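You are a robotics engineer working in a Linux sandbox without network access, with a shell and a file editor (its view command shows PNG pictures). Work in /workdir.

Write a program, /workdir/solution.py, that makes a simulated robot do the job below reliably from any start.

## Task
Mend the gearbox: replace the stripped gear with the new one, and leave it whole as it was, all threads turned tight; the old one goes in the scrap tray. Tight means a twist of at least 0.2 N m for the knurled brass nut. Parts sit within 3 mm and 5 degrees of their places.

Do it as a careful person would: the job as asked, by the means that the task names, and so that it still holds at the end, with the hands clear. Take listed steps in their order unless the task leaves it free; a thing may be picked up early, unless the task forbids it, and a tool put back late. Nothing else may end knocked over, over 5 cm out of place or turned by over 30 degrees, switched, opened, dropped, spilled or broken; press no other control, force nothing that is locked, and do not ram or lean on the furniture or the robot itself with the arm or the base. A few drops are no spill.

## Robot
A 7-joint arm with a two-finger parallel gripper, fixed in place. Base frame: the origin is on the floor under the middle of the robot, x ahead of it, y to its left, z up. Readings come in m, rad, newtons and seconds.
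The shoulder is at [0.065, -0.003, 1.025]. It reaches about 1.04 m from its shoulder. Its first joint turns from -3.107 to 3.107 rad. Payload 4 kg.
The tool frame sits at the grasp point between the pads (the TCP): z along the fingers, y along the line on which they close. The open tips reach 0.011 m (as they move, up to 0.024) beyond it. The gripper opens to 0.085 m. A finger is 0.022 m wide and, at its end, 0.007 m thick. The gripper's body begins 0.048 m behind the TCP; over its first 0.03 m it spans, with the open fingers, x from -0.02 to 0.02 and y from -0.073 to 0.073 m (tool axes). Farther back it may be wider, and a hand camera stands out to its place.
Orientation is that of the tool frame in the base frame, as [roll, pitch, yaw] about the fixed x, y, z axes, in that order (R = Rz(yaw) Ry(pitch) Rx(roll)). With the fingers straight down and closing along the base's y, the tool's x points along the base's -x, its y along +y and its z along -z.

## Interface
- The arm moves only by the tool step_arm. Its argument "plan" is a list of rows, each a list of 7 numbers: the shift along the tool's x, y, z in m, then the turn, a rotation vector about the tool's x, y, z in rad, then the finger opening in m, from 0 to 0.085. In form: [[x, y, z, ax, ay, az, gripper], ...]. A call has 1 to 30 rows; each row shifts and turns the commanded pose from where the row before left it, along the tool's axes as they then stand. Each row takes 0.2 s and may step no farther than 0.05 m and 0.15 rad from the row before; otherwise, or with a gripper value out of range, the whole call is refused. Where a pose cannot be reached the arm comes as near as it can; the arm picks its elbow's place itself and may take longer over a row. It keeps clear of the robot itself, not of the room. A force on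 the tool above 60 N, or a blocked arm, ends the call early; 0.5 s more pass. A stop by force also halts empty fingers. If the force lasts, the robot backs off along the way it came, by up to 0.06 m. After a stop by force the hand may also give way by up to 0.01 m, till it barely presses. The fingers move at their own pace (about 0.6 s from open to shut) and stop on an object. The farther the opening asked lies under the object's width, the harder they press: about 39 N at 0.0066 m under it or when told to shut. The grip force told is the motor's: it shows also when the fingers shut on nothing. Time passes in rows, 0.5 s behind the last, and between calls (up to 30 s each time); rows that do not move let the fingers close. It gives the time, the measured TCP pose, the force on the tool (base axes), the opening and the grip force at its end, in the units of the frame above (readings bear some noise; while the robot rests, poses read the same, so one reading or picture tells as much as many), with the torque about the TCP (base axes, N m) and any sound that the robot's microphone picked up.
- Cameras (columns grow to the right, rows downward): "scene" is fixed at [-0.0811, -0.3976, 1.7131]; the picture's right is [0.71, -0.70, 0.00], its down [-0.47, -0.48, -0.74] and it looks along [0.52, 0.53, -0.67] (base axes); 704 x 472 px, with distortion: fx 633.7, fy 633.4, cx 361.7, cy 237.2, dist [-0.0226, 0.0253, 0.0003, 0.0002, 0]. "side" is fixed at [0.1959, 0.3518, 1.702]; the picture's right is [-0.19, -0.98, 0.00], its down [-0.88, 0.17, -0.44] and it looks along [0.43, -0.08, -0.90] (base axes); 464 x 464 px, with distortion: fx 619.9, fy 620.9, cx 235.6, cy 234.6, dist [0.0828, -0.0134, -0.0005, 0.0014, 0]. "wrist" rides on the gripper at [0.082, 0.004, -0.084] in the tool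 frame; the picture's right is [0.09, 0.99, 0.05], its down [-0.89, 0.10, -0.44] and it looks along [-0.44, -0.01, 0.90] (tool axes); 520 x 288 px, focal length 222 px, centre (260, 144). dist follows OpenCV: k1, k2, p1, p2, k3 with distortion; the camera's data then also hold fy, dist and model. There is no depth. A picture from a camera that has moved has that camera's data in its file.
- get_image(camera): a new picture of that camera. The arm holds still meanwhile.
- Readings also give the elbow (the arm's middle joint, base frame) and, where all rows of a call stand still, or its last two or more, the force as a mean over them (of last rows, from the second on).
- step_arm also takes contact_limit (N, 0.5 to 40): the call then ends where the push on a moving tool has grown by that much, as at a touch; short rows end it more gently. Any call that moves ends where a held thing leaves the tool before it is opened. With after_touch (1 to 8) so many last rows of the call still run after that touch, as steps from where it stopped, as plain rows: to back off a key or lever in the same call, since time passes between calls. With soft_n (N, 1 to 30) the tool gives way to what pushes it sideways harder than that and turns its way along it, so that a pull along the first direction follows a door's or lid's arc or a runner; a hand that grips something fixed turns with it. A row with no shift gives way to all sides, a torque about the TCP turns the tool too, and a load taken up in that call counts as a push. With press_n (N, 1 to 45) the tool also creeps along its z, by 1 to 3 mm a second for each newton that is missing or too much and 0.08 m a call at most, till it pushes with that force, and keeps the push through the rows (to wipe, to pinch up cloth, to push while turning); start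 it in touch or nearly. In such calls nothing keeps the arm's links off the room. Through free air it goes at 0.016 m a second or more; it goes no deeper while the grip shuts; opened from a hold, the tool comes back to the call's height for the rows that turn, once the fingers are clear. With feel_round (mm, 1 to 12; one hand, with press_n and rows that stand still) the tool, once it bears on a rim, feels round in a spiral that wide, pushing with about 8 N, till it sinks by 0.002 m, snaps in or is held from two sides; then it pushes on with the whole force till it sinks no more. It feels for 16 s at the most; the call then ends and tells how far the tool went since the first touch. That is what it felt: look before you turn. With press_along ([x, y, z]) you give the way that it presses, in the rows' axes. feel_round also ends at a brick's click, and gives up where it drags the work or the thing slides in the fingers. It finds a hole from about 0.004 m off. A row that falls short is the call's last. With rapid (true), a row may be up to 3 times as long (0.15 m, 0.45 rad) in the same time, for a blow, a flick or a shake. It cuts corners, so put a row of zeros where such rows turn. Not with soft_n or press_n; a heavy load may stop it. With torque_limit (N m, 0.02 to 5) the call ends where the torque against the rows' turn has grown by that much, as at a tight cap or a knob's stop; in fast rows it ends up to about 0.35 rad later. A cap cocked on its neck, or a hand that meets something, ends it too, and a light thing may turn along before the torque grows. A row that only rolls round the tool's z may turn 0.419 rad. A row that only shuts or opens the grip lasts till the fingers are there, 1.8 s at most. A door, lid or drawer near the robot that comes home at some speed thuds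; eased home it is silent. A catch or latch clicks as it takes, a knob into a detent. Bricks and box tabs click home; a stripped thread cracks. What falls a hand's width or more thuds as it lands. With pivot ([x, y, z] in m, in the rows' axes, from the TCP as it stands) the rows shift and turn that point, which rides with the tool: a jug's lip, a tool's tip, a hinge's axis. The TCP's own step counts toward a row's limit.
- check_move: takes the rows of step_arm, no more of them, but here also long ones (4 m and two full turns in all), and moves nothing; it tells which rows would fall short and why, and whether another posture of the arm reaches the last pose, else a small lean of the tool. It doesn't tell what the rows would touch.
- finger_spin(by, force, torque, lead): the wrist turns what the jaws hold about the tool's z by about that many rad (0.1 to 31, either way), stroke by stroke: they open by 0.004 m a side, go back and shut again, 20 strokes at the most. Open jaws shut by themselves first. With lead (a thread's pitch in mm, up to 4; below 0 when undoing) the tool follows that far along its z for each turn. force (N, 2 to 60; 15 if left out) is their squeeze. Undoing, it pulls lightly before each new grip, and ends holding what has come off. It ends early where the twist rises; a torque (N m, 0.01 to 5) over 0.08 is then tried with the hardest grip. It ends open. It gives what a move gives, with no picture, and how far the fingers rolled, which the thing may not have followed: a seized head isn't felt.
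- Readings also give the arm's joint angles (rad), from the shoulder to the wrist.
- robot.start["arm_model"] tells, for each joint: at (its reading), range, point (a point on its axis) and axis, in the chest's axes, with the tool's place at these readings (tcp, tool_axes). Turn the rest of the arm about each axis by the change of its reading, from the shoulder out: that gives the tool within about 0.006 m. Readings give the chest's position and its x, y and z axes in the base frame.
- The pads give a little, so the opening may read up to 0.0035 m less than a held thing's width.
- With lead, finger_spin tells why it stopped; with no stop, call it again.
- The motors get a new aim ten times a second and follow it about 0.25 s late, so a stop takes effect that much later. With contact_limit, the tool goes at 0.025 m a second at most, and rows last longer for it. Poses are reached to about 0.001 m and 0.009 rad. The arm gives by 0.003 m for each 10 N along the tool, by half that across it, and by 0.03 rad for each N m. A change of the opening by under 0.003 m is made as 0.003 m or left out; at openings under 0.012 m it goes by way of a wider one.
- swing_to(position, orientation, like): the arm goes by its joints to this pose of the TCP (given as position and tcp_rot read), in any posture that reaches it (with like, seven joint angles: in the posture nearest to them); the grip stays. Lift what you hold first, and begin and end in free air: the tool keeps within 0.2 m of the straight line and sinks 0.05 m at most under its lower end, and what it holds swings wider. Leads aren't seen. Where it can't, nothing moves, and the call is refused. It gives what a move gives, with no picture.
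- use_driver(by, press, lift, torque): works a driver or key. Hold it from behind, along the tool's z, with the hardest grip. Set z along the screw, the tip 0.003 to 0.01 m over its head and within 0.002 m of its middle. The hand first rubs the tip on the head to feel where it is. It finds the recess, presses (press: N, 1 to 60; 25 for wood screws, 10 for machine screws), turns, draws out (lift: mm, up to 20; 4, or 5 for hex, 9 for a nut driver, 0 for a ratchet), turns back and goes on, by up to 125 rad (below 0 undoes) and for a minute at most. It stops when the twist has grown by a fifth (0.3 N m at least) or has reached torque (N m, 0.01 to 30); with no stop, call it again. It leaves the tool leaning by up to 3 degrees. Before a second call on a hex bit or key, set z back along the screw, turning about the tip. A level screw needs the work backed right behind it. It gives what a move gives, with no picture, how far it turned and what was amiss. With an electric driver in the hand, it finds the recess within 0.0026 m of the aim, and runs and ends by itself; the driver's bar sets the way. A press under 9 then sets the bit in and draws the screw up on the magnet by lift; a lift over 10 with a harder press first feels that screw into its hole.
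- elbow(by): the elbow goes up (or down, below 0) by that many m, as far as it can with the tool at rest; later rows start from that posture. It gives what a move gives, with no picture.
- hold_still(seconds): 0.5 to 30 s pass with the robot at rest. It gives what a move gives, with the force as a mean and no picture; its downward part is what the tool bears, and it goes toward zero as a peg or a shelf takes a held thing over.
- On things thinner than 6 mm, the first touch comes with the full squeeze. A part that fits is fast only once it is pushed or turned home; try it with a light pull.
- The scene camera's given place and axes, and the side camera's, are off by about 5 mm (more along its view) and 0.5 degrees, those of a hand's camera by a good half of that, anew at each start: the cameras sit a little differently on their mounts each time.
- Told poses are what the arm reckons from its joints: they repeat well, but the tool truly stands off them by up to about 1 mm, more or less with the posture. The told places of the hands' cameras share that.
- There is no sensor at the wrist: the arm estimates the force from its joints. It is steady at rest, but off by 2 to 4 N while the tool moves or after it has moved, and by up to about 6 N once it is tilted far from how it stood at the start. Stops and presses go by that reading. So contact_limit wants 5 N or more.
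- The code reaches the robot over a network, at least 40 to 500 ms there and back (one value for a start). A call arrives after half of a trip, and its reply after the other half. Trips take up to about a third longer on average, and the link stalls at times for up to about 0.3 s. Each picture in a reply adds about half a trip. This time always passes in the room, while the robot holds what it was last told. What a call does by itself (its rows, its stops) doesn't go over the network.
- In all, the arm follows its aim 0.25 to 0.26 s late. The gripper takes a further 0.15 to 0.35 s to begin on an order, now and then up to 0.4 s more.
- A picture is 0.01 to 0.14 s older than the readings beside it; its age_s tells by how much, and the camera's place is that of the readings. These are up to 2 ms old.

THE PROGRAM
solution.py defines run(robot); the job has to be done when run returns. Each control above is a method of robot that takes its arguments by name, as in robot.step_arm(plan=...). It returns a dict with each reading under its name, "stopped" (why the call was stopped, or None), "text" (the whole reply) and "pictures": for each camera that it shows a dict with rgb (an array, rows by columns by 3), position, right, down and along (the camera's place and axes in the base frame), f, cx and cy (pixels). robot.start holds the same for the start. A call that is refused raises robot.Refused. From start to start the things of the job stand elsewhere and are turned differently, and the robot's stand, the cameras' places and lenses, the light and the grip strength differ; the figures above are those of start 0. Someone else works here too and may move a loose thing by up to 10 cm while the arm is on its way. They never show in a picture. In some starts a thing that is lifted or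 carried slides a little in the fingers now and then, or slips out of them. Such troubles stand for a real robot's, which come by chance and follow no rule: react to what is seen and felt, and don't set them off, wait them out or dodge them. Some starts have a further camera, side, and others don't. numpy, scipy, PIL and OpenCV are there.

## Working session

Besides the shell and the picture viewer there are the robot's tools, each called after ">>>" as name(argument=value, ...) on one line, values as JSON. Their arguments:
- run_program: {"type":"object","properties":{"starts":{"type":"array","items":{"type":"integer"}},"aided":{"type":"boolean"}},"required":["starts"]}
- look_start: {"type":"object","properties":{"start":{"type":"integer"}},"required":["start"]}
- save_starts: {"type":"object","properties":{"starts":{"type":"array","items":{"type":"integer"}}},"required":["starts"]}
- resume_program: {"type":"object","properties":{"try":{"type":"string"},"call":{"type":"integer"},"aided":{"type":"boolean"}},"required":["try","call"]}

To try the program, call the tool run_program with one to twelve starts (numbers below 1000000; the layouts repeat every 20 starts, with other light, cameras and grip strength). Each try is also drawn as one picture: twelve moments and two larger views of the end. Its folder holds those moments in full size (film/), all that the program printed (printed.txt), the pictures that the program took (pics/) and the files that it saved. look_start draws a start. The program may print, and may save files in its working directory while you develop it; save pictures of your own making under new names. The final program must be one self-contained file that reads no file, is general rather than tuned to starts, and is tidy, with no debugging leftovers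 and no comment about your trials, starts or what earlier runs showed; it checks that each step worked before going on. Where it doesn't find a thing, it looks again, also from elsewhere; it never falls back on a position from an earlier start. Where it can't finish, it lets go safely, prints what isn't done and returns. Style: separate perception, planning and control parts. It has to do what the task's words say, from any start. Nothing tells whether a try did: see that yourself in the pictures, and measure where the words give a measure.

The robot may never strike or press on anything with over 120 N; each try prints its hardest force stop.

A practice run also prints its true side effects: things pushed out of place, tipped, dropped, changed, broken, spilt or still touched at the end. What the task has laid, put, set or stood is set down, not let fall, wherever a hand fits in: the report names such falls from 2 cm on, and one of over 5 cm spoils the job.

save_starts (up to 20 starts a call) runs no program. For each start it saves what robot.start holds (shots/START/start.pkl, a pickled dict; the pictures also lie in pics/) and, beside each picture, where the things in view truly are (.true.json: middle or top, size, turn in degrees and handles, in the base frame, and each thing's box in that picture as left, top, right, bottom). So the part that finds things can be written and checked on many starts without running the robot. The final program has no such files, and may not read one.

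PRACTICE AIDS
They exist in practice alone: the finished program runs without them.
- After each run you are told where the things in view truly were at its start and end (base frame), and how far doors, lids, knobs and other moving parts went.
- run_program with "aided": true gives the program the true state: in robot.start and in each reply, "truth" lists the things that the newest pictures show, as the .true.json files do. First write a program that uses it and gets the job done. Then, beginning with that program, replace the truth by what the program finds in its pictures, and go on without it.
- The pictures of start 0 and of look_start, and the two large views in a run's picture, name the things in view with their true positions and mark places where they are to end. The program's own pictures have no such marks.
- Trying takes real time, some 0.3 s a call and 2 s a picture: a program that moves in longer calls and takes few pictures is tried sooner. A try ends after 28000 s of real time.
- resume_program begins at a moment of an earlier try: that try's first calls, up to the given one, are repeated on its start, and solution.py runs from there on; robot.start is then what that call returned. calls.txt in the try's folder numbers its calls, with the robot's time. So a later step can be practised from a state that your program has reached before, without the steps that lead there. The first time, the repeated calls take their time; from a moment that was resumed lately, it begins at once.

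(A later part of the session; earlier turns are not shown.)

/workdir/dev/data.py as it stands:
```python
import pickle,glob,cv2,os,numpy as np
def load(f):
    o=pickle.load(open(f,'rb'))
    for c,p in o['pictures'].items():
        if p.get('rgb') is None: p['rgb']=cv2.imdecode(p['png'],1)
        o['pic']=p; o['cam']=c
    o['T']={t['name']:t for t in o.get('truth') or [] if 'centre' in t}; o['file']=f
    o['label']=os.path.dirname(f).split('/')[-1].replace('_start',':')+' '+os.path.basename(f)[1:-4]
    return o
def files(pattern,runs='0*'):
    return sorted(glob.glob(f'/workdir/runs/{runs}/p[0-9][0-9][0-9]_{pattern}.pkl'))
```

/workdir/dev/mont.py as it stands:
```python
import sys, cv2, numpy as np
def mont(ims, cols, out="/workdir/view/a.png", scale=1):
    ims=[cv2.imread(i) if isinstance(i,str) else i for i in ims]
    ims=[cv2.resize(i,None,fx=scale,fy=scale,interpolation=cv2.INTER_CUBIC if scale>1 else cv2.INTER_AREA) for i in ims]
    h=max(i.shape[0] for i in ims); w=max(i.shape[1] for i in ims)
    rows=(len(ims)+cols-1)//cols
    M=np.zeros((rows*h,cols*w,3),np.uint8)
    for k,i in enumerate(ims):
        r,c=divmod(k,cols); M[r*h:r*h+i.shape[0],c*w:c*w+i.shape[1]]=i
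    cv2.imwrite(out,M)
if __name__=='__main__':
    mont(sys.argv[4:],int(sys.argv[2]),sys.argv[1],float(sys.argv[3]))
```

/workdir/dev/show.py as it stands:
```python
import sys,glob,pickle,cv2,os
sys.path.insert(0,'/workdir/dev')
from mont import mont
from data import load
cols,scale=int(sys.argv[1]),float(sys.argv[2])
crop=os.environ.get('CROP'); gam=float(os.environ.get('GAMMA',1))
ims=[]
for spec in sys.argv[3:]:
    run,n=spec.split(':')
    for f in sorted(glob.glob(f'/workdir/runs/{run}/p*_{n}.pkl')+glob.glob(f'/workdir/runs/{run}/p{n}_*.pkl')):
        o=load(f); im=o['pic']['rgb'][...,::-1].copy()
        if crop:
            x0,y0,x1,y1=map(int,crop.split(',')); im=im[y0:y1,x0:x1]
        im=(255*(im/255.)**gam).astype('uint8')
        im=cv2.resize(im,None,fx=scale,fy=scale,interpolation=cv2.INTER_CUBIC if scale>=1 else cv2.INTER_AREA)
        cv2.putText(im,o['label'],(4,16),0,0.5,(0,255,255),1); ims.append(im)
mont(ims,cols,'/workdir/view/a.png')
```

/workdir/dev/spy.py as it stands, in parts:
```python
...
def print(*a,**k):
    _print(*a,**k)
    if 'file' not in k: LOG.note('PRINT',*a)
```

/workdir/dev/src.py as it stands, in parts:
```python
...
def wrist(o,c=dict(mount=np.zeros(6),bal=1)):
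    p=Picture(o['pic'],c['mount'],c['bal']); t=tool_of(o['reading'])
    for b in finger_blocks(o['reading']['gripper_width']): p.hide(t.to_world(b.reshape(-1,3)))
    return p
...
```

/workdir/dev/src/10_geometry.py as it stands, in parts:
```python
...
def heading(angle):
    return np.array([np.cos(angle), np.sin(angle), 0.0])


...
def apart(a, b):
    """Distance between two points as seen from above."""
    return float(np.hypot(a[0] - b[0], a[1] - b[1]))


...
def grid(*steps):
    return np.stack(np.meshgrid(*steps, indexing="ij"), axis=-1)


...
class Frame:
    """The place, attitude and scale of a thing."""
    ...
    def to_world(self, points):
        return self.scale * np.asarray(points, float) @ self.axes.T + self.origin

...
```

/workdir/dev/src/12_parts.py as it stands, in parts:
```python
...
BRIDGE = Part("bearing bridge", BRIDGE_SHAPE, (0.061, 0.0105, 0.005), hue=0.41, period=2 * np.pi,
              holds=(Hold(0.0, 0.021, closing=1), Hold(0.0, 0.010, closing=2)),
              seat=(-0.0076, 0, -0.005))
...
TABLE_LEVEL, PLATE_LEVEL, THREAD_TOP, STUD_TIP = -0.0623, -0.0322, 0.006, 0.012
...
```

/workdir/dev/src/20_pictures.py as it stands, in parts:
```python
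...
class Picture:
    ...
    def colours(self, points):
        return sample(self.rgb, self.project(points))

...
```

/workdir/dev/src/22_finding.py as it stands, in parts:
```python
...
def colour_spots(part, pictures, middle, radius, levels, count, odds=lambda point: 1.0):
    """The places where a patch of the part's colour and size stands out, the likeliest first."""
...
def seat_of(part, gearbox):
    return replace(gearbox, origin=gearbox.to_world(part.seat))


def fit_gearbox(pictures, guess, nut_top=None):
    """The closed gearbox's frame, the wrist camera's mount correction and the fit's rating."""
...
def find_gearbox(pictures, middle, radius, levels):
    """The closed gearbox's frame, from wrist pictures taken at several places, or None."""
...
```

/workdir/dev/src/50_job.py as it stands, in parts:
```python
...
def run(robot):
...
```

>>> run_program(starts=[80,81,82,83,84,85,86,87,88,89,61,64], aided=true)

```text
start 80: the program ran to its end; ended at 1209 s after 591 calls; force stops 0; side effects: none; picture: runs/022_start80/film.png
truly, at the start (base frame, m): output gear middle [0.556, 0.26, 0.78], turned -88.0 degrees; new gear middle [0.478, 0.107, 0.748], turned 82.0 degrees; bearing bridge middle [0.554, 0.311, 0.796], turned -88.0 degrees; knurled brass nut middle [0.554, 0.303, 0.81], turned 148.0 degrees; stripped gear middle [0.554, 0.303, 0.78], turned -88.0 degrees; scrap tray top [0.445, 0.222, 0.742], turned 143.0 degrees; scrap tray middle [0.445, 0.222, 0.749], turned 143.0 degrees
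truly, at the end (base frame, m): output gear middle [0.556, 0.26, 0.78], turned -89.0 degrees; new gear middle [0.554, 0.303, 0.78], turned 76.0 degrees; bearing bridge middle [0.555, 0.311, 0.796], turned -88.0 degrees; knurled brass nut middle [0.554, 0.303, 0.808], turned 134.0 degrees; stripped gear middle [0.446, 0.222, 0.752], turned -86.0 degrees; scrap tray top [0.445, 0.222, 0.742], turned 143.0 degrees; scrap tray middle [0.445, 0.222, 0.749], turned 143.0 degrees; red lamp middle [0.545, -0.027, 0.751], turned -45.0 degrees
Trying again: the brass nut is not between the pads.
Trying again: the bearing bridge is not between the pads.
Trying again: the brass nut has to be gripped anew, squarely.
Trying again: the brass nut has to be gripped anew, squarely.
Trying again: the brass nut is not between the pads.
Done: the gearbox is mended and the stripped gear lies in the tray.
real 879 cpu 100

start 81: the program ran to its end; ended at 45 s after 30 calls; force stops 0; side effects: none; picture: runs/022_start81/film.png
truly, at the start (base frame, m): output gear middle [0.633, 0.218, 0.777], turned -93.0 degrees; new gear middle [0.628, 0.127, 0.744], turned -61.0 degrees; bearing bridge middle [0.636, 0.27, 0.793], turned -93.0 degrees; knurled brass nut middle [0.635, 0.263, 0.806], turned -93.0 degrees; stripped gear middle [0.635, 0.263, 0.777], turned -93.0 degrees; scrap tray top [0.616, -0.01, 0.738], turned -98.0 degrees
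truly, at the end (base frame, m): output gear middle [0.633, 0.218, 0.777], turned -93.0 degrees; new gear middle [0.628, 0.127, 0.744], turned -61.0 degrees; bearing bridge middle [0.636, 0.27, 0.793], turned -93.0 degrees; knurled brass nut middle [0.635, 0.263, 0.806], turned -93.0 degrees; stripped gear middle [0.635, 0.263, 0.777], turned -93.0 degrees; scrap tray top [0.616, -0.01, 0.738], turned -98.0 degrees; crossbar middle [0.473, -0.336, 0.743], turned -101.0 degrees; gate foot middle [0.618, -0.303, 0.753], turned -116.0 degrees; lap clock middle [0.724, -0.318, 0.759], turned -125.0 degrees; red lamp middle [0.589, -0.148, 0.746], turned -103.0 degrees; black detector middle [0.535, -0.546, 0.746], turned -75.0 degrees; clock stand middle [0.724, -0.318, 0.741], turned -125.0 degrees; knurled nut middle [0.5, -0.104, 0.741], turned -63.0 degrees; square pillar middle [0.708, -0.097, 0.801], turned -116.0 degrees; pillar stand middle [0.708, -0.097, 0.744], turned -116.0 degrees
Stopped, as the gearbox is nowhere to be seen. Not done: find the gearbox; find the new gear and the tray; take off the nut and the bridge; put the stripped gear in the tray; fit the new gear; put the bridge back; screw the nut tight; see that the stripped gear is still in the tray.
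real 49 cpu 14

start 82: the program ran to its end; ended at 583 s after 220 calls; force stops 0; side effects: none; picture: runs/022_start82/film.png
truly, at the start (base frame, m): output gear middle [0.524, 0.186, 0.787], turned -85.0 degrees; new gear middle [0.47, 0.064, 0.754], turned 40.0 degrees; bearing bridge middle [0.52, 0.237, 0.803], turned -85.0 degrees; knurled brass nut middle [0.521, 0.23, 0.815], turned -85.0 degrees; stripped gear middle [0.521, 0.23, 0.787], turned -85.0 degrees; scrap tray top [0.645, 0.102, 0.748], turned -113.0 degrees
truly, at the end (base frame, m): output gear middle [0.524, 0.186, 0.787], turned -85.0 degrees; new gear middle [0.521, 0.23, 0.787], turned 35.0 degrees; bearing bridge middle [0.44, 0.308, 0.755], turned -128.0 degrees; knurled brass nut middle [0.419, 0.241, 0.751], turned -148.0 degrees; stripped gear middle [0.645, 0.103, 0.758], turned -85.0 degrees; scrap tray top [0.645, 0.102, 0.748], turned -113.0 degrees; scrap tray middle [0.645, 0.102, 0.755], turned -113.0 degrees
Trying again: the bearing bridge is not between the pads.
Trying again: the bearing bridge has to be gripped anew, squarely.
Stopped, as there is no room to lay down the bearing bridge. Not done: put the bridge back; screw the nut tight; see that the stripped gear is still in the tray.
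real 427 cpu 37

start 83: the program ran to its end; ended at 669 s after 216 calls; force stops 0; side effects: none; picture: runs/022_start83/film.png
truly, at the start (base frame, m): output gear middle [0.622, 0.335, 0.782], turned -85.0 degrees; new gear middle [0.664, 0.196, 0.751], turned 97.0 degrees; bearing bridge middle [0.618, 0.385, 0.798], turned -85.0 degrees; knurled brass nut middle [0.618, 0.378, 0.811], turned 26.0 degrees; stripped gear middle [0.618, 0.378, 0.782], turned -85.0 degrees; scrap tray top [0.534, 0.348, 0.744], turned -84.0 degrees; scrap tray middle [0.534, 0.348, 0.751], turned -84.0 degrees
truly, at the end (base frame, m): output gear middle [0.623, 0.336, 0.782], turned -85.0 degrees; new gear middle [0.664, 0.196, 0.751], turned 97.0 degrees; bearing bridge middle [0.496, 0.357, 0.76], turned -84.0 degrees; knurled brass nut middle [0.554, 0.191, 0.748], turned -160.0 degrees; stripped gear middle [0.618, 0.378, 0.782], turned -84.0 degrees; scrap tray top [0.533, 0.348, 0.744], turned -84.0 degrees; scrap tray middle [0.533, 0.348, 0.751], turned -84.0 degrees; leaflet middle [0.877, 0.422, 0.869], turned -89.0 degrees
Trying again: the bearing bridge is not between the pads.
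Trying again: the hand can't get at the bearing bridge.
Trying again: the hand can't get at the bearing bridge.
Trying again: the hand can't get at the bearing bridge.
Trying again: the hand can't get at the bearing bridge.
Trying again: the hand can't get at the bearing bridge.
Trying again: the hand can't get at the bearing bridge.
Trying again: the hand can't get at the bearing bridge.
Trying again: the hand can't get at the bearing bridge.
Trying again: the hand can't get at the bearing bridge.
Trying again: the hand can't get at the bearing bridge.
Trying again: the hand can't get at the bearing bridge.
Stopped, as the bearing bridge didn't get there in 12 attempts. Not done: take off the nut and the bridge; put the stripped gear in the tray; fit the new gear; put the bridge back; screw the nut tight; see that the stripped gear is still in the tray.
real 753 cpu 150

start 84: the program ran to its end; ended at 1018 s after 441 calls; force stops 0; side effects: none; picture: runs/022_start84/film.png
truly, at the start (base frame, m): output gear middle [0.648, 0.286, 0.776], turned -87.0 degrees; new gear middle [0.565, 0.056, 0.746], turned 67.0 degrees; bearing bridge middle [0.646, 0.334, 0.791], turned -87.0 degrees; knurled brass nut middle [0.646, 0.327, 0.803], turned 18.0 degrees; stripped gear middle [0.646, 0.327, 0.776], turned -87.0 degrees; scrap tray top [0.66, 0.162, 0.74], turned 168.0 degrees; knurled nut middle [0.51, -0.069, 0.743], turned -120.0 degrees; red lamp middle [0.632, -0.097, 0.749], turned -80.0 degrees; square pillar middle [0.729, -0.082, 0.803], turned -124.0 degrees; scrap tray middle [0.66, 0.162, 0.747], turned 168.0 degrees; pillar stand middle [0.729, -0.082, 0.746], turned -124.0 degrees
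truly, at the end (base frame, m): output gear middle [0.648, 0.286, 0.776], turned -87.0 degrees; new gear middle [0.646, 0.327, 0.776], turned 64.0 degrees; bearing bridge middle [0.646, 0.334, 0.791], turned -87.0 degrees; knurled brass nut middle [0.646, 0.327, 0.803], turned 178.0 degrees; stripped gear middle [0.661, 0.158, 0.75], turned -84.0 degrees; scrap tray top [0.66, 0.162, 0.74], turned 168.0 degrees; scrap tray middle [0.66, 0.162, 0.747], turned 168.0 degrees; square pillar middle [0.729, -0.082, 0.803], turned -124.0 degrees; knurled nut middle [0.51, -0.069, 0.743], turned -120.0 degrees; red lamp middle [0.632, -0.097, 0.749], turned -80.0 degrees; pillar stand middle [0.729, -0.082, 0.746], turned -124.0 degrees; leaflet middle [0.879, 0.371, 0.874], turned -86.0 degrees
Trying again: the brass nut is not between the pads.
Trying again: the bearing bridge is not between the pads.
Trying again: the stripped gear is not between the pads.
Trying again: the brass nut has to be gripped anew, squarely.
Trying again: the brass nut has to be gripped anew, squarely.
Trying again: the brass nut has slid in the fingers.
Trying again: the brass nut has to be gripped anew, squarely.
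Done: the gearbox is mended and the stripped gear lies in the tray.
real 919 cpu 104

start 85: the program ran to its end; ended at 1121 s after 487 calls; force stops 0; side effects: none; picture: runs/022_start85/film.png
truly, at the start (base frame, m): output gear middle [0.685, 0.081, 0.777], turned -93.0 degrees; new gear middle [0.568, 0.038, 0.746], turned 123.0 degrees; bearing bridge middle [0.688, 0.129, 0.792], turned -93.0 degrees; knurled brass nut middle [0.688, 0.122, 0.804], turned -93.0 degrees; stripped gear middle [0.688, 0.122, 0.777], turned -93.0 degrees; scrap tray top [0.749, -0.04, 0.74], turned 39.0 degrees
truly, at the end (base frame, m): output gear middle [0.685, 0.08, 0.777], turned -92.0 degrees; new gear middle [0.688, 0.122, 0.777], turned 117.0 degrees; bearing bridge middle [0.634, 0.142, 0.74], turned -90.0 degrees; knurled brass nut middle [0.598, -0.052, 0.743], turned 57.0 degrees; stripped gear middle [0.748, -0.042, 0.75], turned -83.0 degrees; scrap tray top [0.749, -0.04, 0.74], turned 39.0 degrees; scrap tray middle [0.749, -0.04, 0.747], turned 39.0 degrees; leaflet middle [0.977, 0.092, 0.862], turned -89.0 degrees
Trying again: the bearing bridge is not between the pads.
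Trying again: the bearing bridge is not between the pads.
Stopped, as the bearing bridge is nowhere to be seen. Not done: put the bridge back; screw the nut tight; see that the stripped gear is still in the tray.
real 966 cpu 228

start 86: the program ran to its end; ended at 767 s after 441 calls; force stops 0; side effects: none; picture: runs/022_start86/film.png
truly, at the start (base frame, m): output gear middle [0.675, 0.163, 0.778], turned -90.0 degrees; new gear middle [0.793, 0.134, 0.746], turned 161.0 degrees; bearing bridge middle [0.675, 0.213, 0.794], turned -90.0 degrees; knurled brass nut middle [0.675, 0.206, 0.806], turned -178.0 degrees; stripped gear middle [0.675, 0.206, 0.778], turned -90.0 degrees; scrap tray top [0.704, 0.0, 0.74], turned -59.0 degrees; scrap tray middle [0.704, 0.0, 0.746], turned -59.0 degrees; knurled nut middle [0.571, -0.135, 0.743], turned -75.0 degrees
truly, at the end (base frame, m): 
Trying again: the new gear has to be gripped anew, squarely.
Trying again: the brass nut is not between the pads.
Trying again: the brass nut seems to have been moved.
Trying again: the brass nut is not between the pads.
Trying again: the brass nut is not between the pads.
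Trying again: the brass nut is not between the pads.
Trying again: the brass nut is not between the pads.
Trying again: the hand can't get at the brass nut.
Trying again: the hand can't get at the brass nut.
Trying again: the hand can't get at the brass nut.
Trying again: the hand can't get at the brass nut.
Trying again: the hand can't get at the brass nut.
Trying again: the hand can't get at the brass nut.
Stopped, as the brass nut didn't get there in 12 attempts. Not done: screw the nut tight; see that the stripped gear is still in the tray.
real 720 cpu 112

start 87: the program ran to its end; ended at 798 s after 345 calls; force stops 0; side effects: none; picture: runs/022_start87/film.png
truly, at the start (base frame, m): output gear middle [0.545, 0.275, 0.787], turned -86.0 degrees; new gear middle [0.464, 0.086, 0.756], turned 159.0 degrees; bearing bridge middle [0.542, 0.325, 0.803], turned -86.0 degrees; knurled brass nut middle [0.542, 0.317, 0.815], turned -86.0 degrees; stripped gear middle [0.542, 0.317, 0.787], turned -86.0 degrees; scrap tray top [0.58, 0.096, 0.75], turned -46.0 degrees; scrap tray middle [0.58, 0.096, 0.756], turned -46.0 degrees
truly, at the end (base frame, m): output gear middle [0.545, 0.274, 0.787], turned -88.0 degrees; new gear middle [0.464, 0.086, 0.756], turned 159.0 degrees; bearing bridge middle [0.441, 0.33, 0.75], turned -86.0 degrees; knurled brass nut middle [0.498, 0.226, 0.753], turned -20.0 degrees; stripped gear middle [0.542, 0.317, 0.787], turned -84.0 degrees; scrap tray top [0.58, 0.096, 0.75], turned -46.0 degrees; leaflet middle [0.871, 0.299, 0.88], turned -88.0 degrees; square pillar middle [0.645, -0.026, 0.813], turned -71.0 degrees; scrap tray middle [0.58, 0.096, 0.756], turned -46.0 degrees; pillar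 stand middle [0.645, -0.026, 0.756], turned -71.0 degrees; red lamp middle [0.531, -0.038, 0.758], turned -78.0 degrees
Trying again: the brass nut is not between the pads.
Trying again: the stripped gear is not between the pads.
Stopped, as the stripped gear is nowhere to be seen. Not done: put the stripped gear in the tray; fit the new gear; put the bridge back; screw the nut tight; see that the stripped gear is still in the tray.
real 821 cpu 181

start 88: the program ran to its end; ended at 764 s after 294 calls; force stops 0; side effects: none; picture: runs/022_start88/film.png
truly, at the start (base frame, m): output gear middle [0.673, 0.167, 0.788], turned -92.0 degrees; new gear middle [0.602, -0.045, 0.757], turned 176.0 degrees; bearing bridge middle [0.675, 0.217, 0.803], turned -92.0 degrees; knurled brass nut middle [0.674, 0.209, 0.815], turned -92.0 degrees; stripped gear middle [0.674, 0.209, 0.788], turned -92.0 degrees; scrap tray top [0.7, 0.008, 0.751], turned -93.0 degrees
truly, at the end (base frame, m): output gear middle [0.673, 0.167, 0.788], turned -92.0 degrees; new gear middle [0.602, -0.045, 0.757], turned 176.0 degrees; bearing bridge middle [0.612, 0.261, 0.751], turned -74.0 degrees; knurled brass nut middle [0.569, 0.074, 0.754], turned -123.0 degrees; stripped gear middle [0.674, 0.209, 0.788], turned -92.0 degrees; scrap tray top [0.7, 0.008, 0.751], turned -93.0 degrees; scrap tray middle [0.7, 0.008, 0.758], turned -93.0 degrees
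Trying again: the bearing bridge is not between the pads.
Stopped, as the bearing bridge is nowhere to be seen. Not done: take off the nut and the bridge; put the stripped gear in the tray; fit the new gear; put the bridge back; screw the nut tight; see that the stripped gear is still in the tray.
real 805 cpu 183

start 89: the program ran to its end; ended at 1094 s after 496 calls; force stops 0; side effects: none; picture: runs/022_start89/film.png
truly, at the start (base frame, m): output gear middle [0.581, 0.136, 0.784], turned -95.0 degrees; new gear middle [0.516, 0.103, 0.752], turned 109.0 degrees; bearing bridge middle [0.586, 0.186, 0.8], turned -95.0 degrees; knurled brass nut middle [0.585, 0.179, 0.813], turned -94.0 degrees; stripped gear middle [0.585, 0.179, 0.784], turned -95.0 degrees; scrap tray top [0.712, -0.067, 0.746], turned -106.0 degrees; knurled nut middle [0.466, -0.233, 0.749], turned -70.0 degrees; gate foot middle [0.547, -0.384, 0.76], turned -87.0 degrees; red lamp middle [0.514, -0.158, 0.753], turned -141.0 degrees; crossbar middle [0.429, -0.44, 0.753], turned -111.0 degrees; square pillar middle [0.644, -0.158, 0.809], turned -120.0 degrees; lap clock middle [0.696, -0.36, 0.765], turned -93.0 degrees; pillar stand middle [0.644, -0.158, 0.752], turned -120.0 degrees; clock stand middle [0.696, -0.36, 0.749], turned -93.0 degrees; black detector middle [0.484, -0.553, 0.753], turned -99.0 degrees; square pillar middle [0.535, -0.646, 0.809], turned -96.0 degrees
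truly, at the end (base frame, m): output gear middle [0.581, 0.135, 0.784], turned -96.0 degrees; new gear middle [0.585, 0.179, 0.784], turned 175.0 degrees; bearing bridge middle [0.586, 0.187, 0.8], turned -95.0 degrees; knurled brass nut middle [0.585, 0.179, 0.812], turned 40.0 degrees; stripped gear middle [0.713, -0.072, 0.756], turned -95.0 degrees; scrap tray top [0.712, -0.067, 0.746], turned -106.0 degrees; square pillar middle [0.644, -0.158, 0.809], turned -120.0 degrees; scrap tray middle [0.712, -0.067, 0.753], turned -106.0 degrees; pillar stand middle [0.644, -0.158, 0.752], turned -120.0 degrees; red lamp middle [0.514, -0.158, 0.753], turned -141.0 degrees; leaflet middle [0.925, 0.045, 0.876], turned -98.0 degrees; knurled nut middle [0.466, -0.233, 0.749], turned -70.0 degrees; lap clock middle [0.696, -0.36, 0.765], turned -93.0 degrees; clock stand middle [0.696, -0.36, 0.749], turned -93.0 degrees; gate foot middle [0.547, -0.384, 0.76], turned -87.0 degrees
Trying again: the stripped gear is not between the pads.
Trying again: the new gear is not between the pads.
Trying again: the brass nut is not between the pads.
Trying again: the brass nut has to be gripped anew, squarely.
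Trying again: the brass nut has to be gripped anew, squarely.
Trying again: the brass nut has to be gripped anew, squarely.
Done: the gearbox is mended and the stripped gear lies in the tray.
real 780 cpu 62

start 61: the program ran to its end; ended at 1213 s after 550 calls; force stops 0; side effects: none; picture: runs/022_start61/film.png
truly, at the start (base frame, m): output gear middle [0.633, 0.218, 0.777], turned -93.0 degrees; new gear middle [0.628, 0.127, 0.744], turned -61.0 degrees; bearing bridge middle [0.636, 0.27, 0.793], turned -93.0 degrees; knurled brass nut middle [0.635, 0.263, 0.806], turned -93.0 degrees; stripped gear middle [0.635, 0.263, 0.777], turned -93.0 degrees; scrap tray top [0.616, -0.01, 0.738], turned -98.0 degrees
truly, at the end (base frame, m): output gear middle [0.633, 0.218, 0.777], turned -93.0 degrees; new gear middle [0.636, 0.263, 0.777], turned -62.0 degrees; bearing bridge middle [0.636, 0.27, 0.793], turned -93.0 degrees; knurled brass nut middle [0.635, 0.263, 0.806], turned -92.0 degrees; stripped gear middle [0.615, -0.01, 0.748], turned 20.0 degrees; scrap tray top [0.616, -0.01, 0.738], turned -98.0 degrees; square pillar middle [0.708, -0.097, 0.801], turned -116.0 degrees; scrap tray middle [0.616, -0.01, 0.745], turned -98.0 degrees; knurled nut middle [0.5, -0.104, 0.741], turned -63.0 degrees; red lamp middle [0.589, -0.148, 0.746], turned -103.0 degrees; pillar stand middle [0.708, -0.097, 0.744], turned -116.0 degrees; gate foot middle [0.618, -0.303, 0.753], turned -116.0 degrees
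Trying again: the stripped gear is not between the pads.
Trying again: the stripped gear is not between the pads.
Trying again: the stripped gear is not between the pads.
Trying again: the bearing bridge seems to have been moved.
Done: the gearbox is mended and the stripped gear lies in the tray.
real 906 cpu 90

start 64: the program ran to its end; ended at 921 s after 354 calls; force stops 0; side effects: none; picture: runs/022_start64/film.png
truly, at the start (base frame, m): output gear middle [0.648, 0.286, 0.776], turned -87.0 degrees; new gear middle [0.565, 0.056, 0.746], turned 67.0 degrees; bearing bridge middle [0.646, 0.334, 0.791], turned -87.0 degrees; knurled brass nut middle [0.646, 0.327, 0.803], turned 18.0 degrees; stripped gear middle [0.646, 0.327, 0.776], turned -87.0 degrees; scrap tray top [0.66, 0.162, 0.74], turned 168.0 degrees
truly, at the end (base frame, m): output gear middle [0.648, 0.286, 0.776], turned -88.0 degrees; new gear middle [0.646, 0.327, 0.776], turned 64.0 degrees; bearing bridge middle [0.646, 0.334, 0.791], turned -87.0 degrees; knurled brass nut middle [0.646, 0.327, 0.803], turned -127.0 degrees; stripped gear middle [0.666, 0.171, 0.75], turned 122.0 degrees; scrap tray top [0.661, 0.163, 0.74], turned 168.0 degrees; scrap tray middle [0.661, 0.163, 0.747], turned 168.0 degrees; leaflet middle [0.879, 0.371, 0.874], turned -86.0 degrees; square pillar middle [0.729, -0.082, 0.803], turned -124.0 degrees; red lamp middle [0.632, -0.096, 0.749], turned -80.0 degrees; pillar stand middle [0.729, -0.082, 0.746], turned -124.0 degrees; knurled nut middle [0.51, -0.068, 0.743], turned -120.0 degrees
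Trying again: the brass nut is not between the pads.
Trying again: the bearing bridge is not between the pads.
Trying again: the stripped gear is not between the pads.
Done: the gearbox is mended and the stripped gear lies in the tray.
real 830 cpu 106
```

```bash
cd /workdir && python3 dev/show.py 3 0.8 022_start81:000 022_start81:001 022_start81:002 022_start81:003 022_start81:004 022_start81:005; for s in 85 87 88; do echo == $s; grep -n "best_match\|on_stud\|FORCED\|worth\|PIC" runs/022_start$s/log.txt | awk '/FORCED/{b=""} {b=b"\n"$0} END{print b}' | head -24 | cut -c1-150; done
```

```text
== 85

303:  # FORCED DROP bearing bridge ['cross', 'travel', 'thread_on', 'fit']
313:262 PIC 54 look_at wrist new[0.688, 0.122, 0.777]y117t0
318:267 PIC 55 look_at wrist 
321:270 PIC 56 look_at wrist 
322:  # best_match bearing bridge {'tumbled': False} (0.2627, '[492.8 90.8 740.7 y-93 t0]') 1.0s
323:  # best_match bearing bridge {'tumbled': True} (0.2186, '[521.1 200.8 762.6 y57 t27]') 10.9s
326:273 PIC 57 look_at wrist 
329:276 PIC 58 look_at wrist 
332:279 PIC 59 look_at wrist 
333:  # best_match bearing bridge {'tumbled': False} (0.8956, '[633.7 143.2 740.7 y-90 t0]') 0.9s
334:  # best_match bearing bridge {'tumbled': True} (0.901, '[633.8 143.0 740.0 y-90 t1]') 11.3s
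335:  # worth_a_look bearing bridge  [[633.8, 143.0, 740.0], [506.9, 274.2, 743.3]] 12.1s
338:282 PIC 60 look_at wrist new[0.688, 0.122, 0.777]y117t0
343:287 PIC 61 look_at wrist 
346:290 PIC 62 look_at wrist 
347:  # best_match bearing bridge {'tumbled': False} (0.2642, '[496.9 167.7 740.7 y87 t0]') 0.9s
348:  # best_match bearing bridge {'tumbled': True} (0.2267, '[639.6 147.8 749.6 y76 t93]') 12.6s
351:293 PIC 63 look_at wrist 
354:296 PIC 64 look_at wrist 
357:299 PIC 65 look_at wrist 
358:  # best_match bearing bridge {'tumbled': False} (0.4315, '[632.9 185.2 740.7 y90 t0]') 0.9s
359:  # best_match bearing bridge {'tumbled': True} (0.677, '[633.8 142.6 739.7 y-90 t2]') 8.2s
364:304 PIC 66 look_at wrist new[0.688, 0.122, 0.777]y117t0
== 87

155:  # FORCED DROP stripped gear ['cross', 'travel', 'scrap', 'bring']
164:140 PIC 25 look_at wrist 
167:143 PIC 26 look_at wrist 
168:  # best_match scrap tray {'tumbled': False} (0.6724, '[580.4 98.6 756.9 y48 t0]') 0.3s
171:146 PIC 27 look_at wrist 
174:149 PIC 28 look_at wrist 
177:152 PIC 29 look_at wrist 
178:  # on_stud stripped gear  None 0.0s
179:  # best_match stripped gear {'tumbled': False} (0.1985, '[541.1 304.7 761.1 y0 t180]') 0.1s
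180:  # best_match stripped gear {'tumbled': True} (0.3994, '[542.5 317.0 781.0 y0 t2]') 8.2s
183:155 PIC 30 look_at wrist 
186:158 PIC 31 look_at wrist 
189:161 PIC 32 look_at wrist 
190:  # best_match stripped gear {'tumbled': False} (0.2541, '[542.3 312.0 761.1 y0 t180]') 0.4s
191:  # best_match stripped gear {'tumbled': True} (0.5088, '[541.7 317.0 781.6 y0 t177]') 8.3s
192:  # worth_a_look stripped gear  [[541.7, 317.0, 781.6], [371.2, 157.5, 773.0]] 8.7s
195:164 PIC 33 look_at wrist 
198:167 PIC 34 look_at wrist 
201:170 PIC 35 look_at wrist 
202:  # on_stud stripped gear  None 0.0s
203:  # best_match stripped gear {'tumbled': False} (0.2132, '[537.8 309.0 761.1 y-0 t180]') 0.1s
204:  # best_match stripped gear {'tumbled': True} (0.522, '[444.9 367.6 763.9 y-77 t88]') 9.0s
205:  # best_match scrap tray {'tumbled': False} (0.456, '[580.0 123.7 756.9 y45 t0]') 0.2s
== 88

2:2 PIC 0 search_for_gearbox wrist 
4:4 PIC 1 search_for_gearbox wrist 
6:6 PIC 2 search_for_gearbox wrist 
14:13 PIC 3 measure_gearbox wrist 
17:16 PIC 4 measure_gearbox wrist knurled[0.674, 0.209, 0.815]y-92t0
24:23 PIC 5 measure_gearbox wrist knurled[0.674, 0.209, 0.815]y-92t0
29:28 PIC 6 measure_gearbox wrist bearing[0.675, 0.217, 0.803]y-92t0 knurled[0.674, 0.209, 0.815]y-92t0
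37:35 PIC 7 survey wrist 
40:38 PIC 8 survey wrist 
43:41 PIC 9 survey wrist 
46:44 PIC 10 survey wrist 
49:47 PIC 11 survey wrist 
54:52 PIC 12 survey wrist 
57:55 PIC 13 survey wrist 
60:58 PIC 14 survey wrist 
63:61 PIC 15 survey wrist 
64:  # best_match scrap tray {'tumbled': False} (0.8588, '[698.9 8.4 757.0 y87 t0]') 0.9s
65:  # best_match new gear {'tumbled': False} (0.6937, '[600.0 -44.3 750.6 y-4 t0]') 0.6s
93:86 PIC 16 look_at wrist 
98:91 PIC 17 look_at wrist 
99:  # best_match brass nut {'tumbled': False} (1.0358, '[568.5 74.3 755.9 y0 t0]') 0.2s
109:99 PIC 18 shift_of_load wrist bearing[0.675, 0.217, 0.803]y-92t0 stripped[0.674, 0.209, 0.788]y-92t0
121:108 PIC 19 look_at wrist 
```

View /workdir/view/a.png

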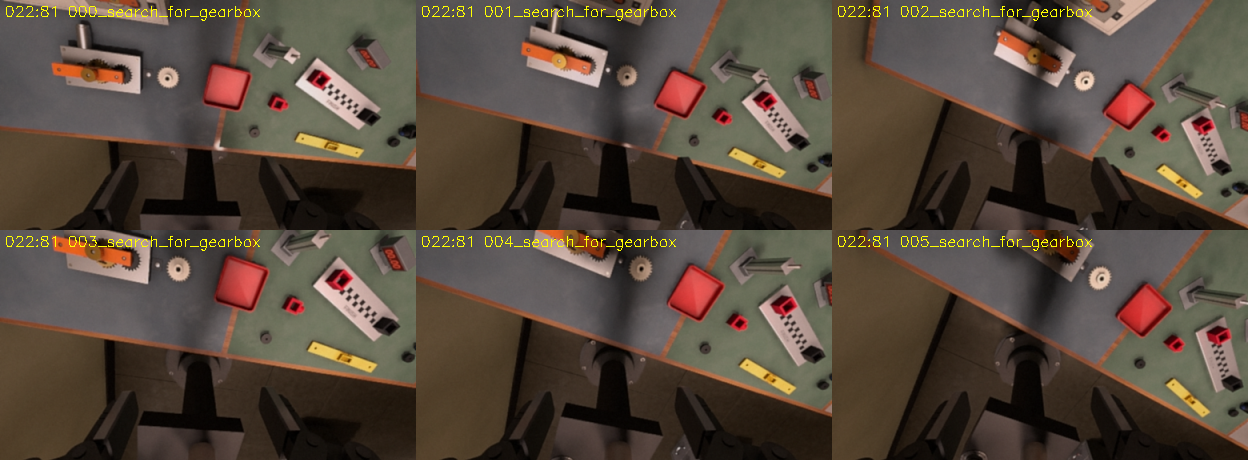

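```bash
cd /workdir && cat > dev/t_first.py <<'E'
import sys; sys.path.insert(0,'/workdir/dev')
from src import *
from multiprocessing import Pool
def job(run):
    F=sorted(glob.glob(run+'/p00[012]_search_for_gearbox.pkl'))
    O=[load(f) for f in F]; V=[wrist(o) for o in O]
    sh=np.array([0.065,0,1.025]); T=np.array([t['centre'] for t in pickle.load(open(run+'/start.pkl','rb'))['truth'] if t['name']=='bearing bridge'][0])
    lv=sh[2]+np.arange(-0.4,-0.1,0.012); mid=sh+0.58*heading(0.27)
    S=colour_spots(BRIDGE,V,mid,0.4,lv,6)
    g=find_gearbox(V,mid,0.4,lv)
    return run[14:],[(round(1e3*apart(s.origin,T)),round(1e3*(s.origin[2]-T[2]))) for s in S], g and (round(1e3*np.linalg.norm(seat_of(BRIDGE,g).origin-T)),round(float(fit_gearbox(V,g)[2]),2))
if __name__=='__main__':
    R={r.split('start')[-1]:r for r in sorted(glob.glob('/workdir/runs/'+sys.argv[1])) if len(glob.glob(r+'/p00[012]_search_for_gearbox.pkl'))==3}
    with Pool(2) as p:
        for r in p.map(job,R.values(),1): print(*r)
E
python3 dev/t_first.py '0*'; grep -n find_gearbox runs/022_start81/log.txt
```

```text
016_start43 [(637, 79), (634, -41), (292, -77), (402, -149), (6, -5), (582, 115)] None
016_start45 [(2, 1), (493, -47), (403, 97), (461, -59), (470, -23), (65, -95)] (7, 0.81)
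016_start47 [(283, -94), (522, 86), (15, 2), (498, -106), (362, -70), (438, -34)] (3, 0.79)
016_start48 [(342, -82), (340, -82), (308, -70), (286, -70), (13, -10), (312, -58)] None
020_start49 [(10, 17), (474, -31), (468, -175), (377, -43), (362, -91), (435, 5)] (2, 0.82)
016_start6 [(10, -1), (324, -73), (322, -73), (513, -49), (436, -61), (450, -37)] (2, 0.81)
020_start22 [(14, 2), (237, -22), (385, -154), (431, 74), (345, -82), (395, -70)] None
020_start60 [(273, -75), (345, -63), (454, -75), (18, 9), (360, -111), (396, -3)] (4, 0.79)
022_start61 [(7, 12), (293, -60), (514, -48), (140, -48), (425, -48), (279, -36)] (1, 0.8)
020_start62 [(387, -166), (322, -70), (347, -94), (423, -130), (365, -94), (351, -70)] None
020_start63 [(598, -65), (7, 7), (78, -89), (303, -65), (617, -173), (586, 43)] (2, 0.8)
022_start64 [(4, 2), (558, -82), (271, -82), (297, -70), (287, -70), (333, -70)] (6, 0.8)
020_start65 [(7, 13), (412, 109), (494, -47), (588, -143), (342, -59), (592, -47)] (4, 0.83)
020_start66 [(3, -1), (481, 107), (334, -73), (328, -73), (444, -61), (66, -109)] (5, 0.82)
020_start67 [(5, 2), (524, 62), (66, 86), (420, -22), (61, -70), (537, -166)] (4, 0.75)
020_start68 [(5, 2), (490, 98), (65, -106), (337, -70), (336, -82), (518, -34)] (3, 0.82)
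020_start69 [(8, 17), (474, -139), (441, 29), (386, -31), (362, -91), (478, -103)] (2, 0.82)
022_start80 [(9, -3), (280, -75), (364, -111), (329, -63), (62, -87), (320, -63)] (1, 0.76)
022_start81 [(541, 84), (299, -84), (465, -48), (580, -156), (457, -60), (350, -60)] None
022_start82 [(387, -166), (347, -94), (12, 2), (401, -118), (318, -70), (340, -46)] (6, 0.76)
022_start83 [(598, -101), (9, 7), (634, 91), (402, -65), (308, -65), (270, -125)] (5, 0.77)
022_start84 [(551, -70), (8, -10), (314, -70), (284, -58), (337, -70), (287, -130)] (5, 0.78)
022_start85 [(6, 1), (495, -47), (320, -59), (463, -35), (379, -71), (317, -59)] (2, 0.82)
022_start86 [(2, 11), (514, -49), (503, -37), (528, -37), (435, -37), (450, -37)] (3, 0.8)
022_start87 [(11, 2), (278, -82), (346, -178), (67, -70), (70, 86), (234, 2)] (8, 0.75)
022_start88 [(343, -82), (3, 2), (363, -82), (327, -70), (328, -82), (287, -70)] (7, 0.81)
022_start89 [(10, 17), (59, -103), (317, -43), (364, -103), (381, -115), (446, -175)] (2, 0.81)
7:  # find_gearbox  None 3.2s
14:  # find_gearbox  None 2.9s
21:  # find_gearbox  None 2.5s
28:  # find_gearbox  None 2.8s
35:  # find_gearbox  None 2.5s
```

```bash
cd /workdir && python3 dev/show.py 3 0.75 022_start85:060 022_start85:061 022_start85:062 022_start87:027 022_start87:028 022_start87:029 022_start88:019 022_start88:020 022_start88:021; grep -n "best_match\|on_stud\|FORCED\|worth\|PRINT" runs/022_start88/log.txt | head -24 | cut -c1-130
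```

```text
64:  # best_match scrap tray {'tumbled': False} (0.8588, '[698.9 8.4 757.0 y87 t0]') 0.9s
65:  # best_match new gear {'tumbled': False} (0.6937, '[600.0 -44.3 750.6 y-4 t0]') 0.6s
99:  # best_match brass nut {'tumbled': False} (1.0358, '[568.5 74.3 755.9 y0 t0]') 0.2s
115:  # PRINT Trying again: the bearing bridge is not between the pads.
130:  # best_match bearing bridge {'tumbled': False} (0.2423, '[486.9 352.3 751.2 y89 t0]') 0.6s
131:  # best_match bearing bridge {'tumbled': True} (0.4627, '[489.7 250.7 758.5 y-93 t83]') 10.6s
142:  # best_match bearing bridge {'tumbled': False} (0.8613, '[611.2 260.9 751.2 y-75 t0]') 0.9s
143:  # best_match bearing bridge {'tumbled': True} (0.3662, '[616.8 264.3 768.9 y-67 t21]') 10.1s
144:  # worth_a_look bearing bridge  [[611.2, 260.9, 751.2]] 11.0s
157:  # best_match bearing bridge {'tumbled': False} (0.2734, '[480.4 206.0 751.2 y-93 t0]') 1.0s
158:  # best_match bearing bridge {'tumbled': True} (0.4165, '[487.9 189.8 758.4 y87 t101]') 13.6s
169:  # best_match bearing bridge {'tumbled': False} (0.267, '[487.5 377.9 751.2 y88 t0]') 0.7s
170:  # best_match bearing bridge {'tumbled': True} (0.5077, '[484.8 187.6 755.9 y-93 t89]') 11.2s
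171:  # worth_a_look bearing bridge  [[484.8, 187.6, 755.9], [492.2, 376.4, 754.7]] 11.9s
184:  # best_match bearing bridge {'tumbled': False} (0.2373, '[482.3 236.3 751.2 y88 t0]') 0.9s
185:  # best_match bearing bridge {'tumbled': True} (0.0636, '[519.5 71.7 770.3 y-176 t17]') 10.8s
196:  # best_match bearing bridge {'tumbled': False} (0.5874, '[599.7 301.0 751.2 y106 t0]') 0.9s
197:  # best_match bearing bridge {'tumbled': True} (0.5771, '[600.4 300.4 750.3 y105 t2]') 12.9s
209:  # best_match bearing bridge {'tumbled': False} (0.2723, '[487.0 365.1 751.2 y-92 t0]') 0.9s
210:  # best_match bearing bridge {'tumbled': True} (0.4633, '[491.1 249.6 759.2 y88 t101]') 11.7s
241:  # best_match bearing bridge {'tumbled': False} (0.3816, '[795.2 524.4 751.2 y-2 t0]') 1.8s
242:  # best_match bearing bridge {'tumbled': True} (0.3323, '[629.7 261.6 764.5 y-92 t73]') 19.5s
243:  # worth_a_look bearing bridge  [[795.2, 524.4, 751.2], [846.3, -79.5, 751.2]] 21.3s
254:  # best_match bearing bridge {'tumbled': False} (0.3851, '[730.8 526.6 751.2 y-3 t0]') 0.4s
```

View /workdir/view/a.png

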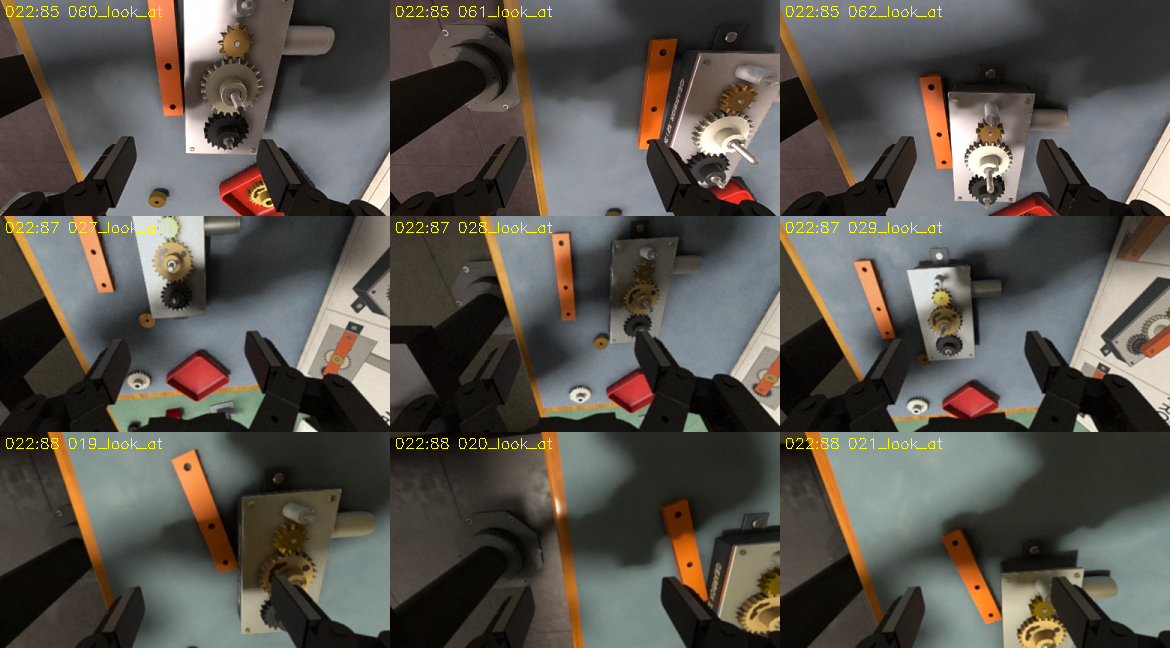

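```bash
cd /workdir && cat > /tmp/t.py <<'E'
import sys; sys.path.insert(0,'/workdir/dev')
from src import *
R={r.split('start')[-1]:r for r in sorted(glob.glob('/workdir/runs/0*')) if len(glob.glob(r+'/p00[012]_*.pkl'))==3 and glob.glob(r+'/state*')}
def wh(c): return (c[...,0]-c[...,2])/(c[...,0]+c[...,2]+10),(c[...,1]-c[...,2])/np.maximum(c[...,0]-c[...,2],1)
for k,run in R.items():
    st=pickle.load(open(sorted(glob.glob(run+'/state*'))[0],'rb')); g=Frame(**st['box']); s=''
    for f in sorted(glob.glob(run+'/p00[012]_*.pkl')):
        v=wrist(load(f),dict(mount=st['mount'],bal=1))
        c=v.colours(g.to_world([[x,0,0] for x in (-.045,-.035,-.025,.025,.033)])); w,h=wh(c)
        s+=' | w %.2f-%.2f h %.2f-%.2f'%(np.sort(w)[1],w.max(),h.min(),np.sort(h)[-2])
    w,h=wh(np.median(v.colours(g.to_world(grid(np.linspace(-0.06, 0.06, 13), [-0.032, 0.032], [PLATE_LEVEL])).reshape(-1,3)),axis=0))
    print(run[14:],os.path.basename(f)[5:10],s,'plate %.2f %.2f'%(w,h))
E
python3 /tmp/t.py
```

```text
015_start1 sweep  | w 0.52-0.59 h 0.40-0.42 | w 0.52-0.61 h 0.40-0.41 | w 0.74-0.85 h 0.33-0.34 plate 0.19 0.56
016_start6 searc  | w 0.61-0.70 h 0.33-0.38 | w 0.62-0.80 h 0.33-0.36 | w 0.58-0.62 h 0.32-0.34 plate 0.05 -0.20
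015_start9 sweep  | w 0.74-0.79 h 0.43-0.44 | w 0.68-0.75 h 0.43-0.45 | w 0.69-0.72 h 0.41-0.43 plate 0.06 0.46
015_start0 sweep  | w 0.73-0.76 h 0.39-0.41 | w 0.72-0.81 h 0.37-0.39 | w 0.64-0.81 h 0.36-0.39 plate 0.09 0.64
015_start2 sweep  | w 0.77-0.83 h 0.43-0.44 | w 0.69-0.73 h 0.42-0.44 | w 0.63-0.71 h 0.36-0.41 plate 0.07 0.59
015_start27 sweep  | w 0.68-0.74 h 0.40-0.41 | w 0.75-0.85 h 0.35-0.38 | w 0.53-0.70 h 0.36-0.42 plate 0.08 0.62
015_start29 sweep  | w 0.72-0.77 h 0.40-0.42 | w 0.71-0.76 h 0.40-0.41 | w 0.70-0.72 h 0.37-0.40 plate 0.02 -0.28
015_start3 sweep  | w 0.78-0.83 h 0.48-0.49 | w 0.78-0.81 h 0.43-0.47 | w 0.77-0.84 h 0.43-0.47 plate 0.04 0.94
015_start4 sweep  | w 0.76-0.84 h 0.42-0.43 | w 0.77-0.84 h 0.42-0.43 | w 0.79-0.83 h 0.38-0.39 plate 0.22 0.47
015_start5 sweep  | w 0.08-0.11 h 0.35-0.51 | w 0.88-0.94 h 0.46-0.47 | w 0.87-0.92 h 0.46-0.47 plate 0.19 0.34
015_start7 sweep  | w 0.76-0.82 h 0.38-0.40 | w 0.76-0.84 h 0.33-0.37 | w 0.67-0.75 h 0.36-0.37 plate -0.02 -5.21
015_start8 sweep  | w 0.68-0.73 h 0.41-0.42 | w 0.64-0.76 h 0.48-0.50 | w 0.70-0.76 h 0.43-0.44 plate 0.23 0.49
016_start43 searc  | w 0.68-0.80 h 0.37-0.53 | w 0.72-0.76 h 0.35-0.37 | w 0.49-0.69 h 0.29-0.35 plate 0.14 0.24
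016_start45 searc  | w 0.61-0.77 h 0.35-0.37 | w 0.41-0.58 h 0.34-0.45 | w 0.49-0.57 h 0.42-0.44 plate 0.05 0.58
016_start47 searc  | w 0.81-0.84 h 0.39-0.40 | w 0.71-0.80 h 0.35-0.38 | w 0.47-0.65 h 0.35-0.37 plate 0.04 0.74
016_start48 searc  | w 0.60-0.68 h 0.28-0.31 | w 0.58-0.72 h 0.28-0.31 | w 0.56-0.61 h 0.26-0.28 plate 0.08 0.44
020_start49 searc  | w 0.61-0.73 h 0.40-0.43 | w 0.52-0.56 h 0.35-0.40 | w 0.52-0.58 h 0.37-0.41 plate 0.04 1.08
020_start22 searc  | w 0.63-0.72 h 0.34-0.37 | w 0.49-0.60 h 0.28-0.34 | w 0.41-0.47 h 0.26-0.28 plate 0.08 0.33
020_start60 searc  | w 0.65-0.68 h 0.35-0.37 | w 0.54-0.63 h 0.33-0.35 | w 0.40-0.51 h 0.33-0.34 plate 0.06 1.06
022_start61 searc  | w 0.66-0.72 h 0.43-0.44 | w 0.47-0.62 h 0.40-0.42 | w 0.55-0.83 h 0.37-0.42 plate 0.02 0.28
020_start62 searc  | w 0.60-0.67 h 0.30-0.34 | w 0.47-0.57 h 0.25-0.31 | w 0.39-0.45 h 0.22-0.26 plate 0.07 0.83
020_start63 searc  | w 0.58-0.64 h 0.34-0.35 | w 0.54-0.60 h 0.34-0.35 | w 0.47-0.53 h 0.32-0.35 plate 0.07 0.39
022_start64 searc  | w 0.68-0.72 h 0.43-0.44 | w 0.60-0.69 h 0.40-0.43 | w 0.53-0.60 h 0.36-0.39 plate -0.02 -9.80
020_start65 searc  | w 0.59-0.73 h 0.27-0.28 | w 0.50-0.54 h 0.24-0.28 | w 0.57-0.62 h 0.30-0.31 plate 0.09 0.33
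020_start66 searc  | w 0.58-0.70 h 0.36-0.41 | w 0.59-0.72 h 0.35-0.37 | w 0.59-0.62 h 0.37-0.38 plate 0.07 0.34
020_start67 searc  | w 0.81-0.84 h 0.37-0.39 | w 0.69-0.78 h 0.35-0.37 | w 0.46-0.65 h 0.32-0.35 plate 0.01 0.02
020_start68 searc  | w 0.63-0.73 h 0.43-0.47 | w 0.64-0.82 h 0.41-0.42 | w 0.62-0.72 h 0.39-0.42 plate 0.07 0.92
020_start69 searc  | w 0.63-0.80 h 0.40-0.44 | w 0.50-0.59 h 0.37-0.39 | w 0.55-0.64 h 0.38-0.41 plate 0.05 0.63
022_start80 searc  | w 0.66-0.70 h 0.35-0.37 | w 0.53-0.63 h 0.31-0.35 | w 0.37-0.51 h 0.27-0.31 plate 0.03 -0.17
022_start82 searc  | w 0.53-0.61 h 0.34-0.37 | w 0.41-0.51 h 0.28-0.34 | w 0.32-0.39 h 0.27-0.27 plate 0.02 2.40
022_start83 searc  | w 0.64-0.67 h 0.47-0.49 | w 0.64-0.67 h 0.41-0.43 | w 0.52-0.60 h 0.43-0.46 plate 0.07 0.21
022_start84 searc  | w 0.69-0.72 h 0.36-0.37 | w 0.60-0.68 h 0.34-0.37 | w 0.54-0.61 h 0.30-0.33 plate 0.07 0.44
022_start85 searc  | w 0.63-0.79 h 0.32-0.35 | w 0.41-0.60 h 0.31-0.44 | w 0.50-0.58 h 0.44-0.45 plate 0.00 0.22
022_start86 searc  | w 0.61-0.72 h 0.34-0.38 | w 0.61-0.76 h 0.33-0.35 | w 0.60-0.62 h 0.33-0.36 plate 0.08 1.04
022_start87 searc  | w 0.70-0.71 h 0.43-0.45 | w 0.58-0.66 h 0.42-0.44 | w 0.37-0.52 h 0.38-0.42 plate -0.01 1.08
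022_start88 searc  | w 0.62-0.70 h 0.44-0.45 | w 0.61-0.86 h 0.40-0.43 | w 0.55-0.72 h 0.39-0.48 plate 0.05 1.00
022_start89 searc  | w 0.53-0.67 h 0.35-0.40 | w 0.41-0.47 h 0.27-0.35 | w 0.43-0.48 h 0.30-0.36 plate -0.00 -7.95
```

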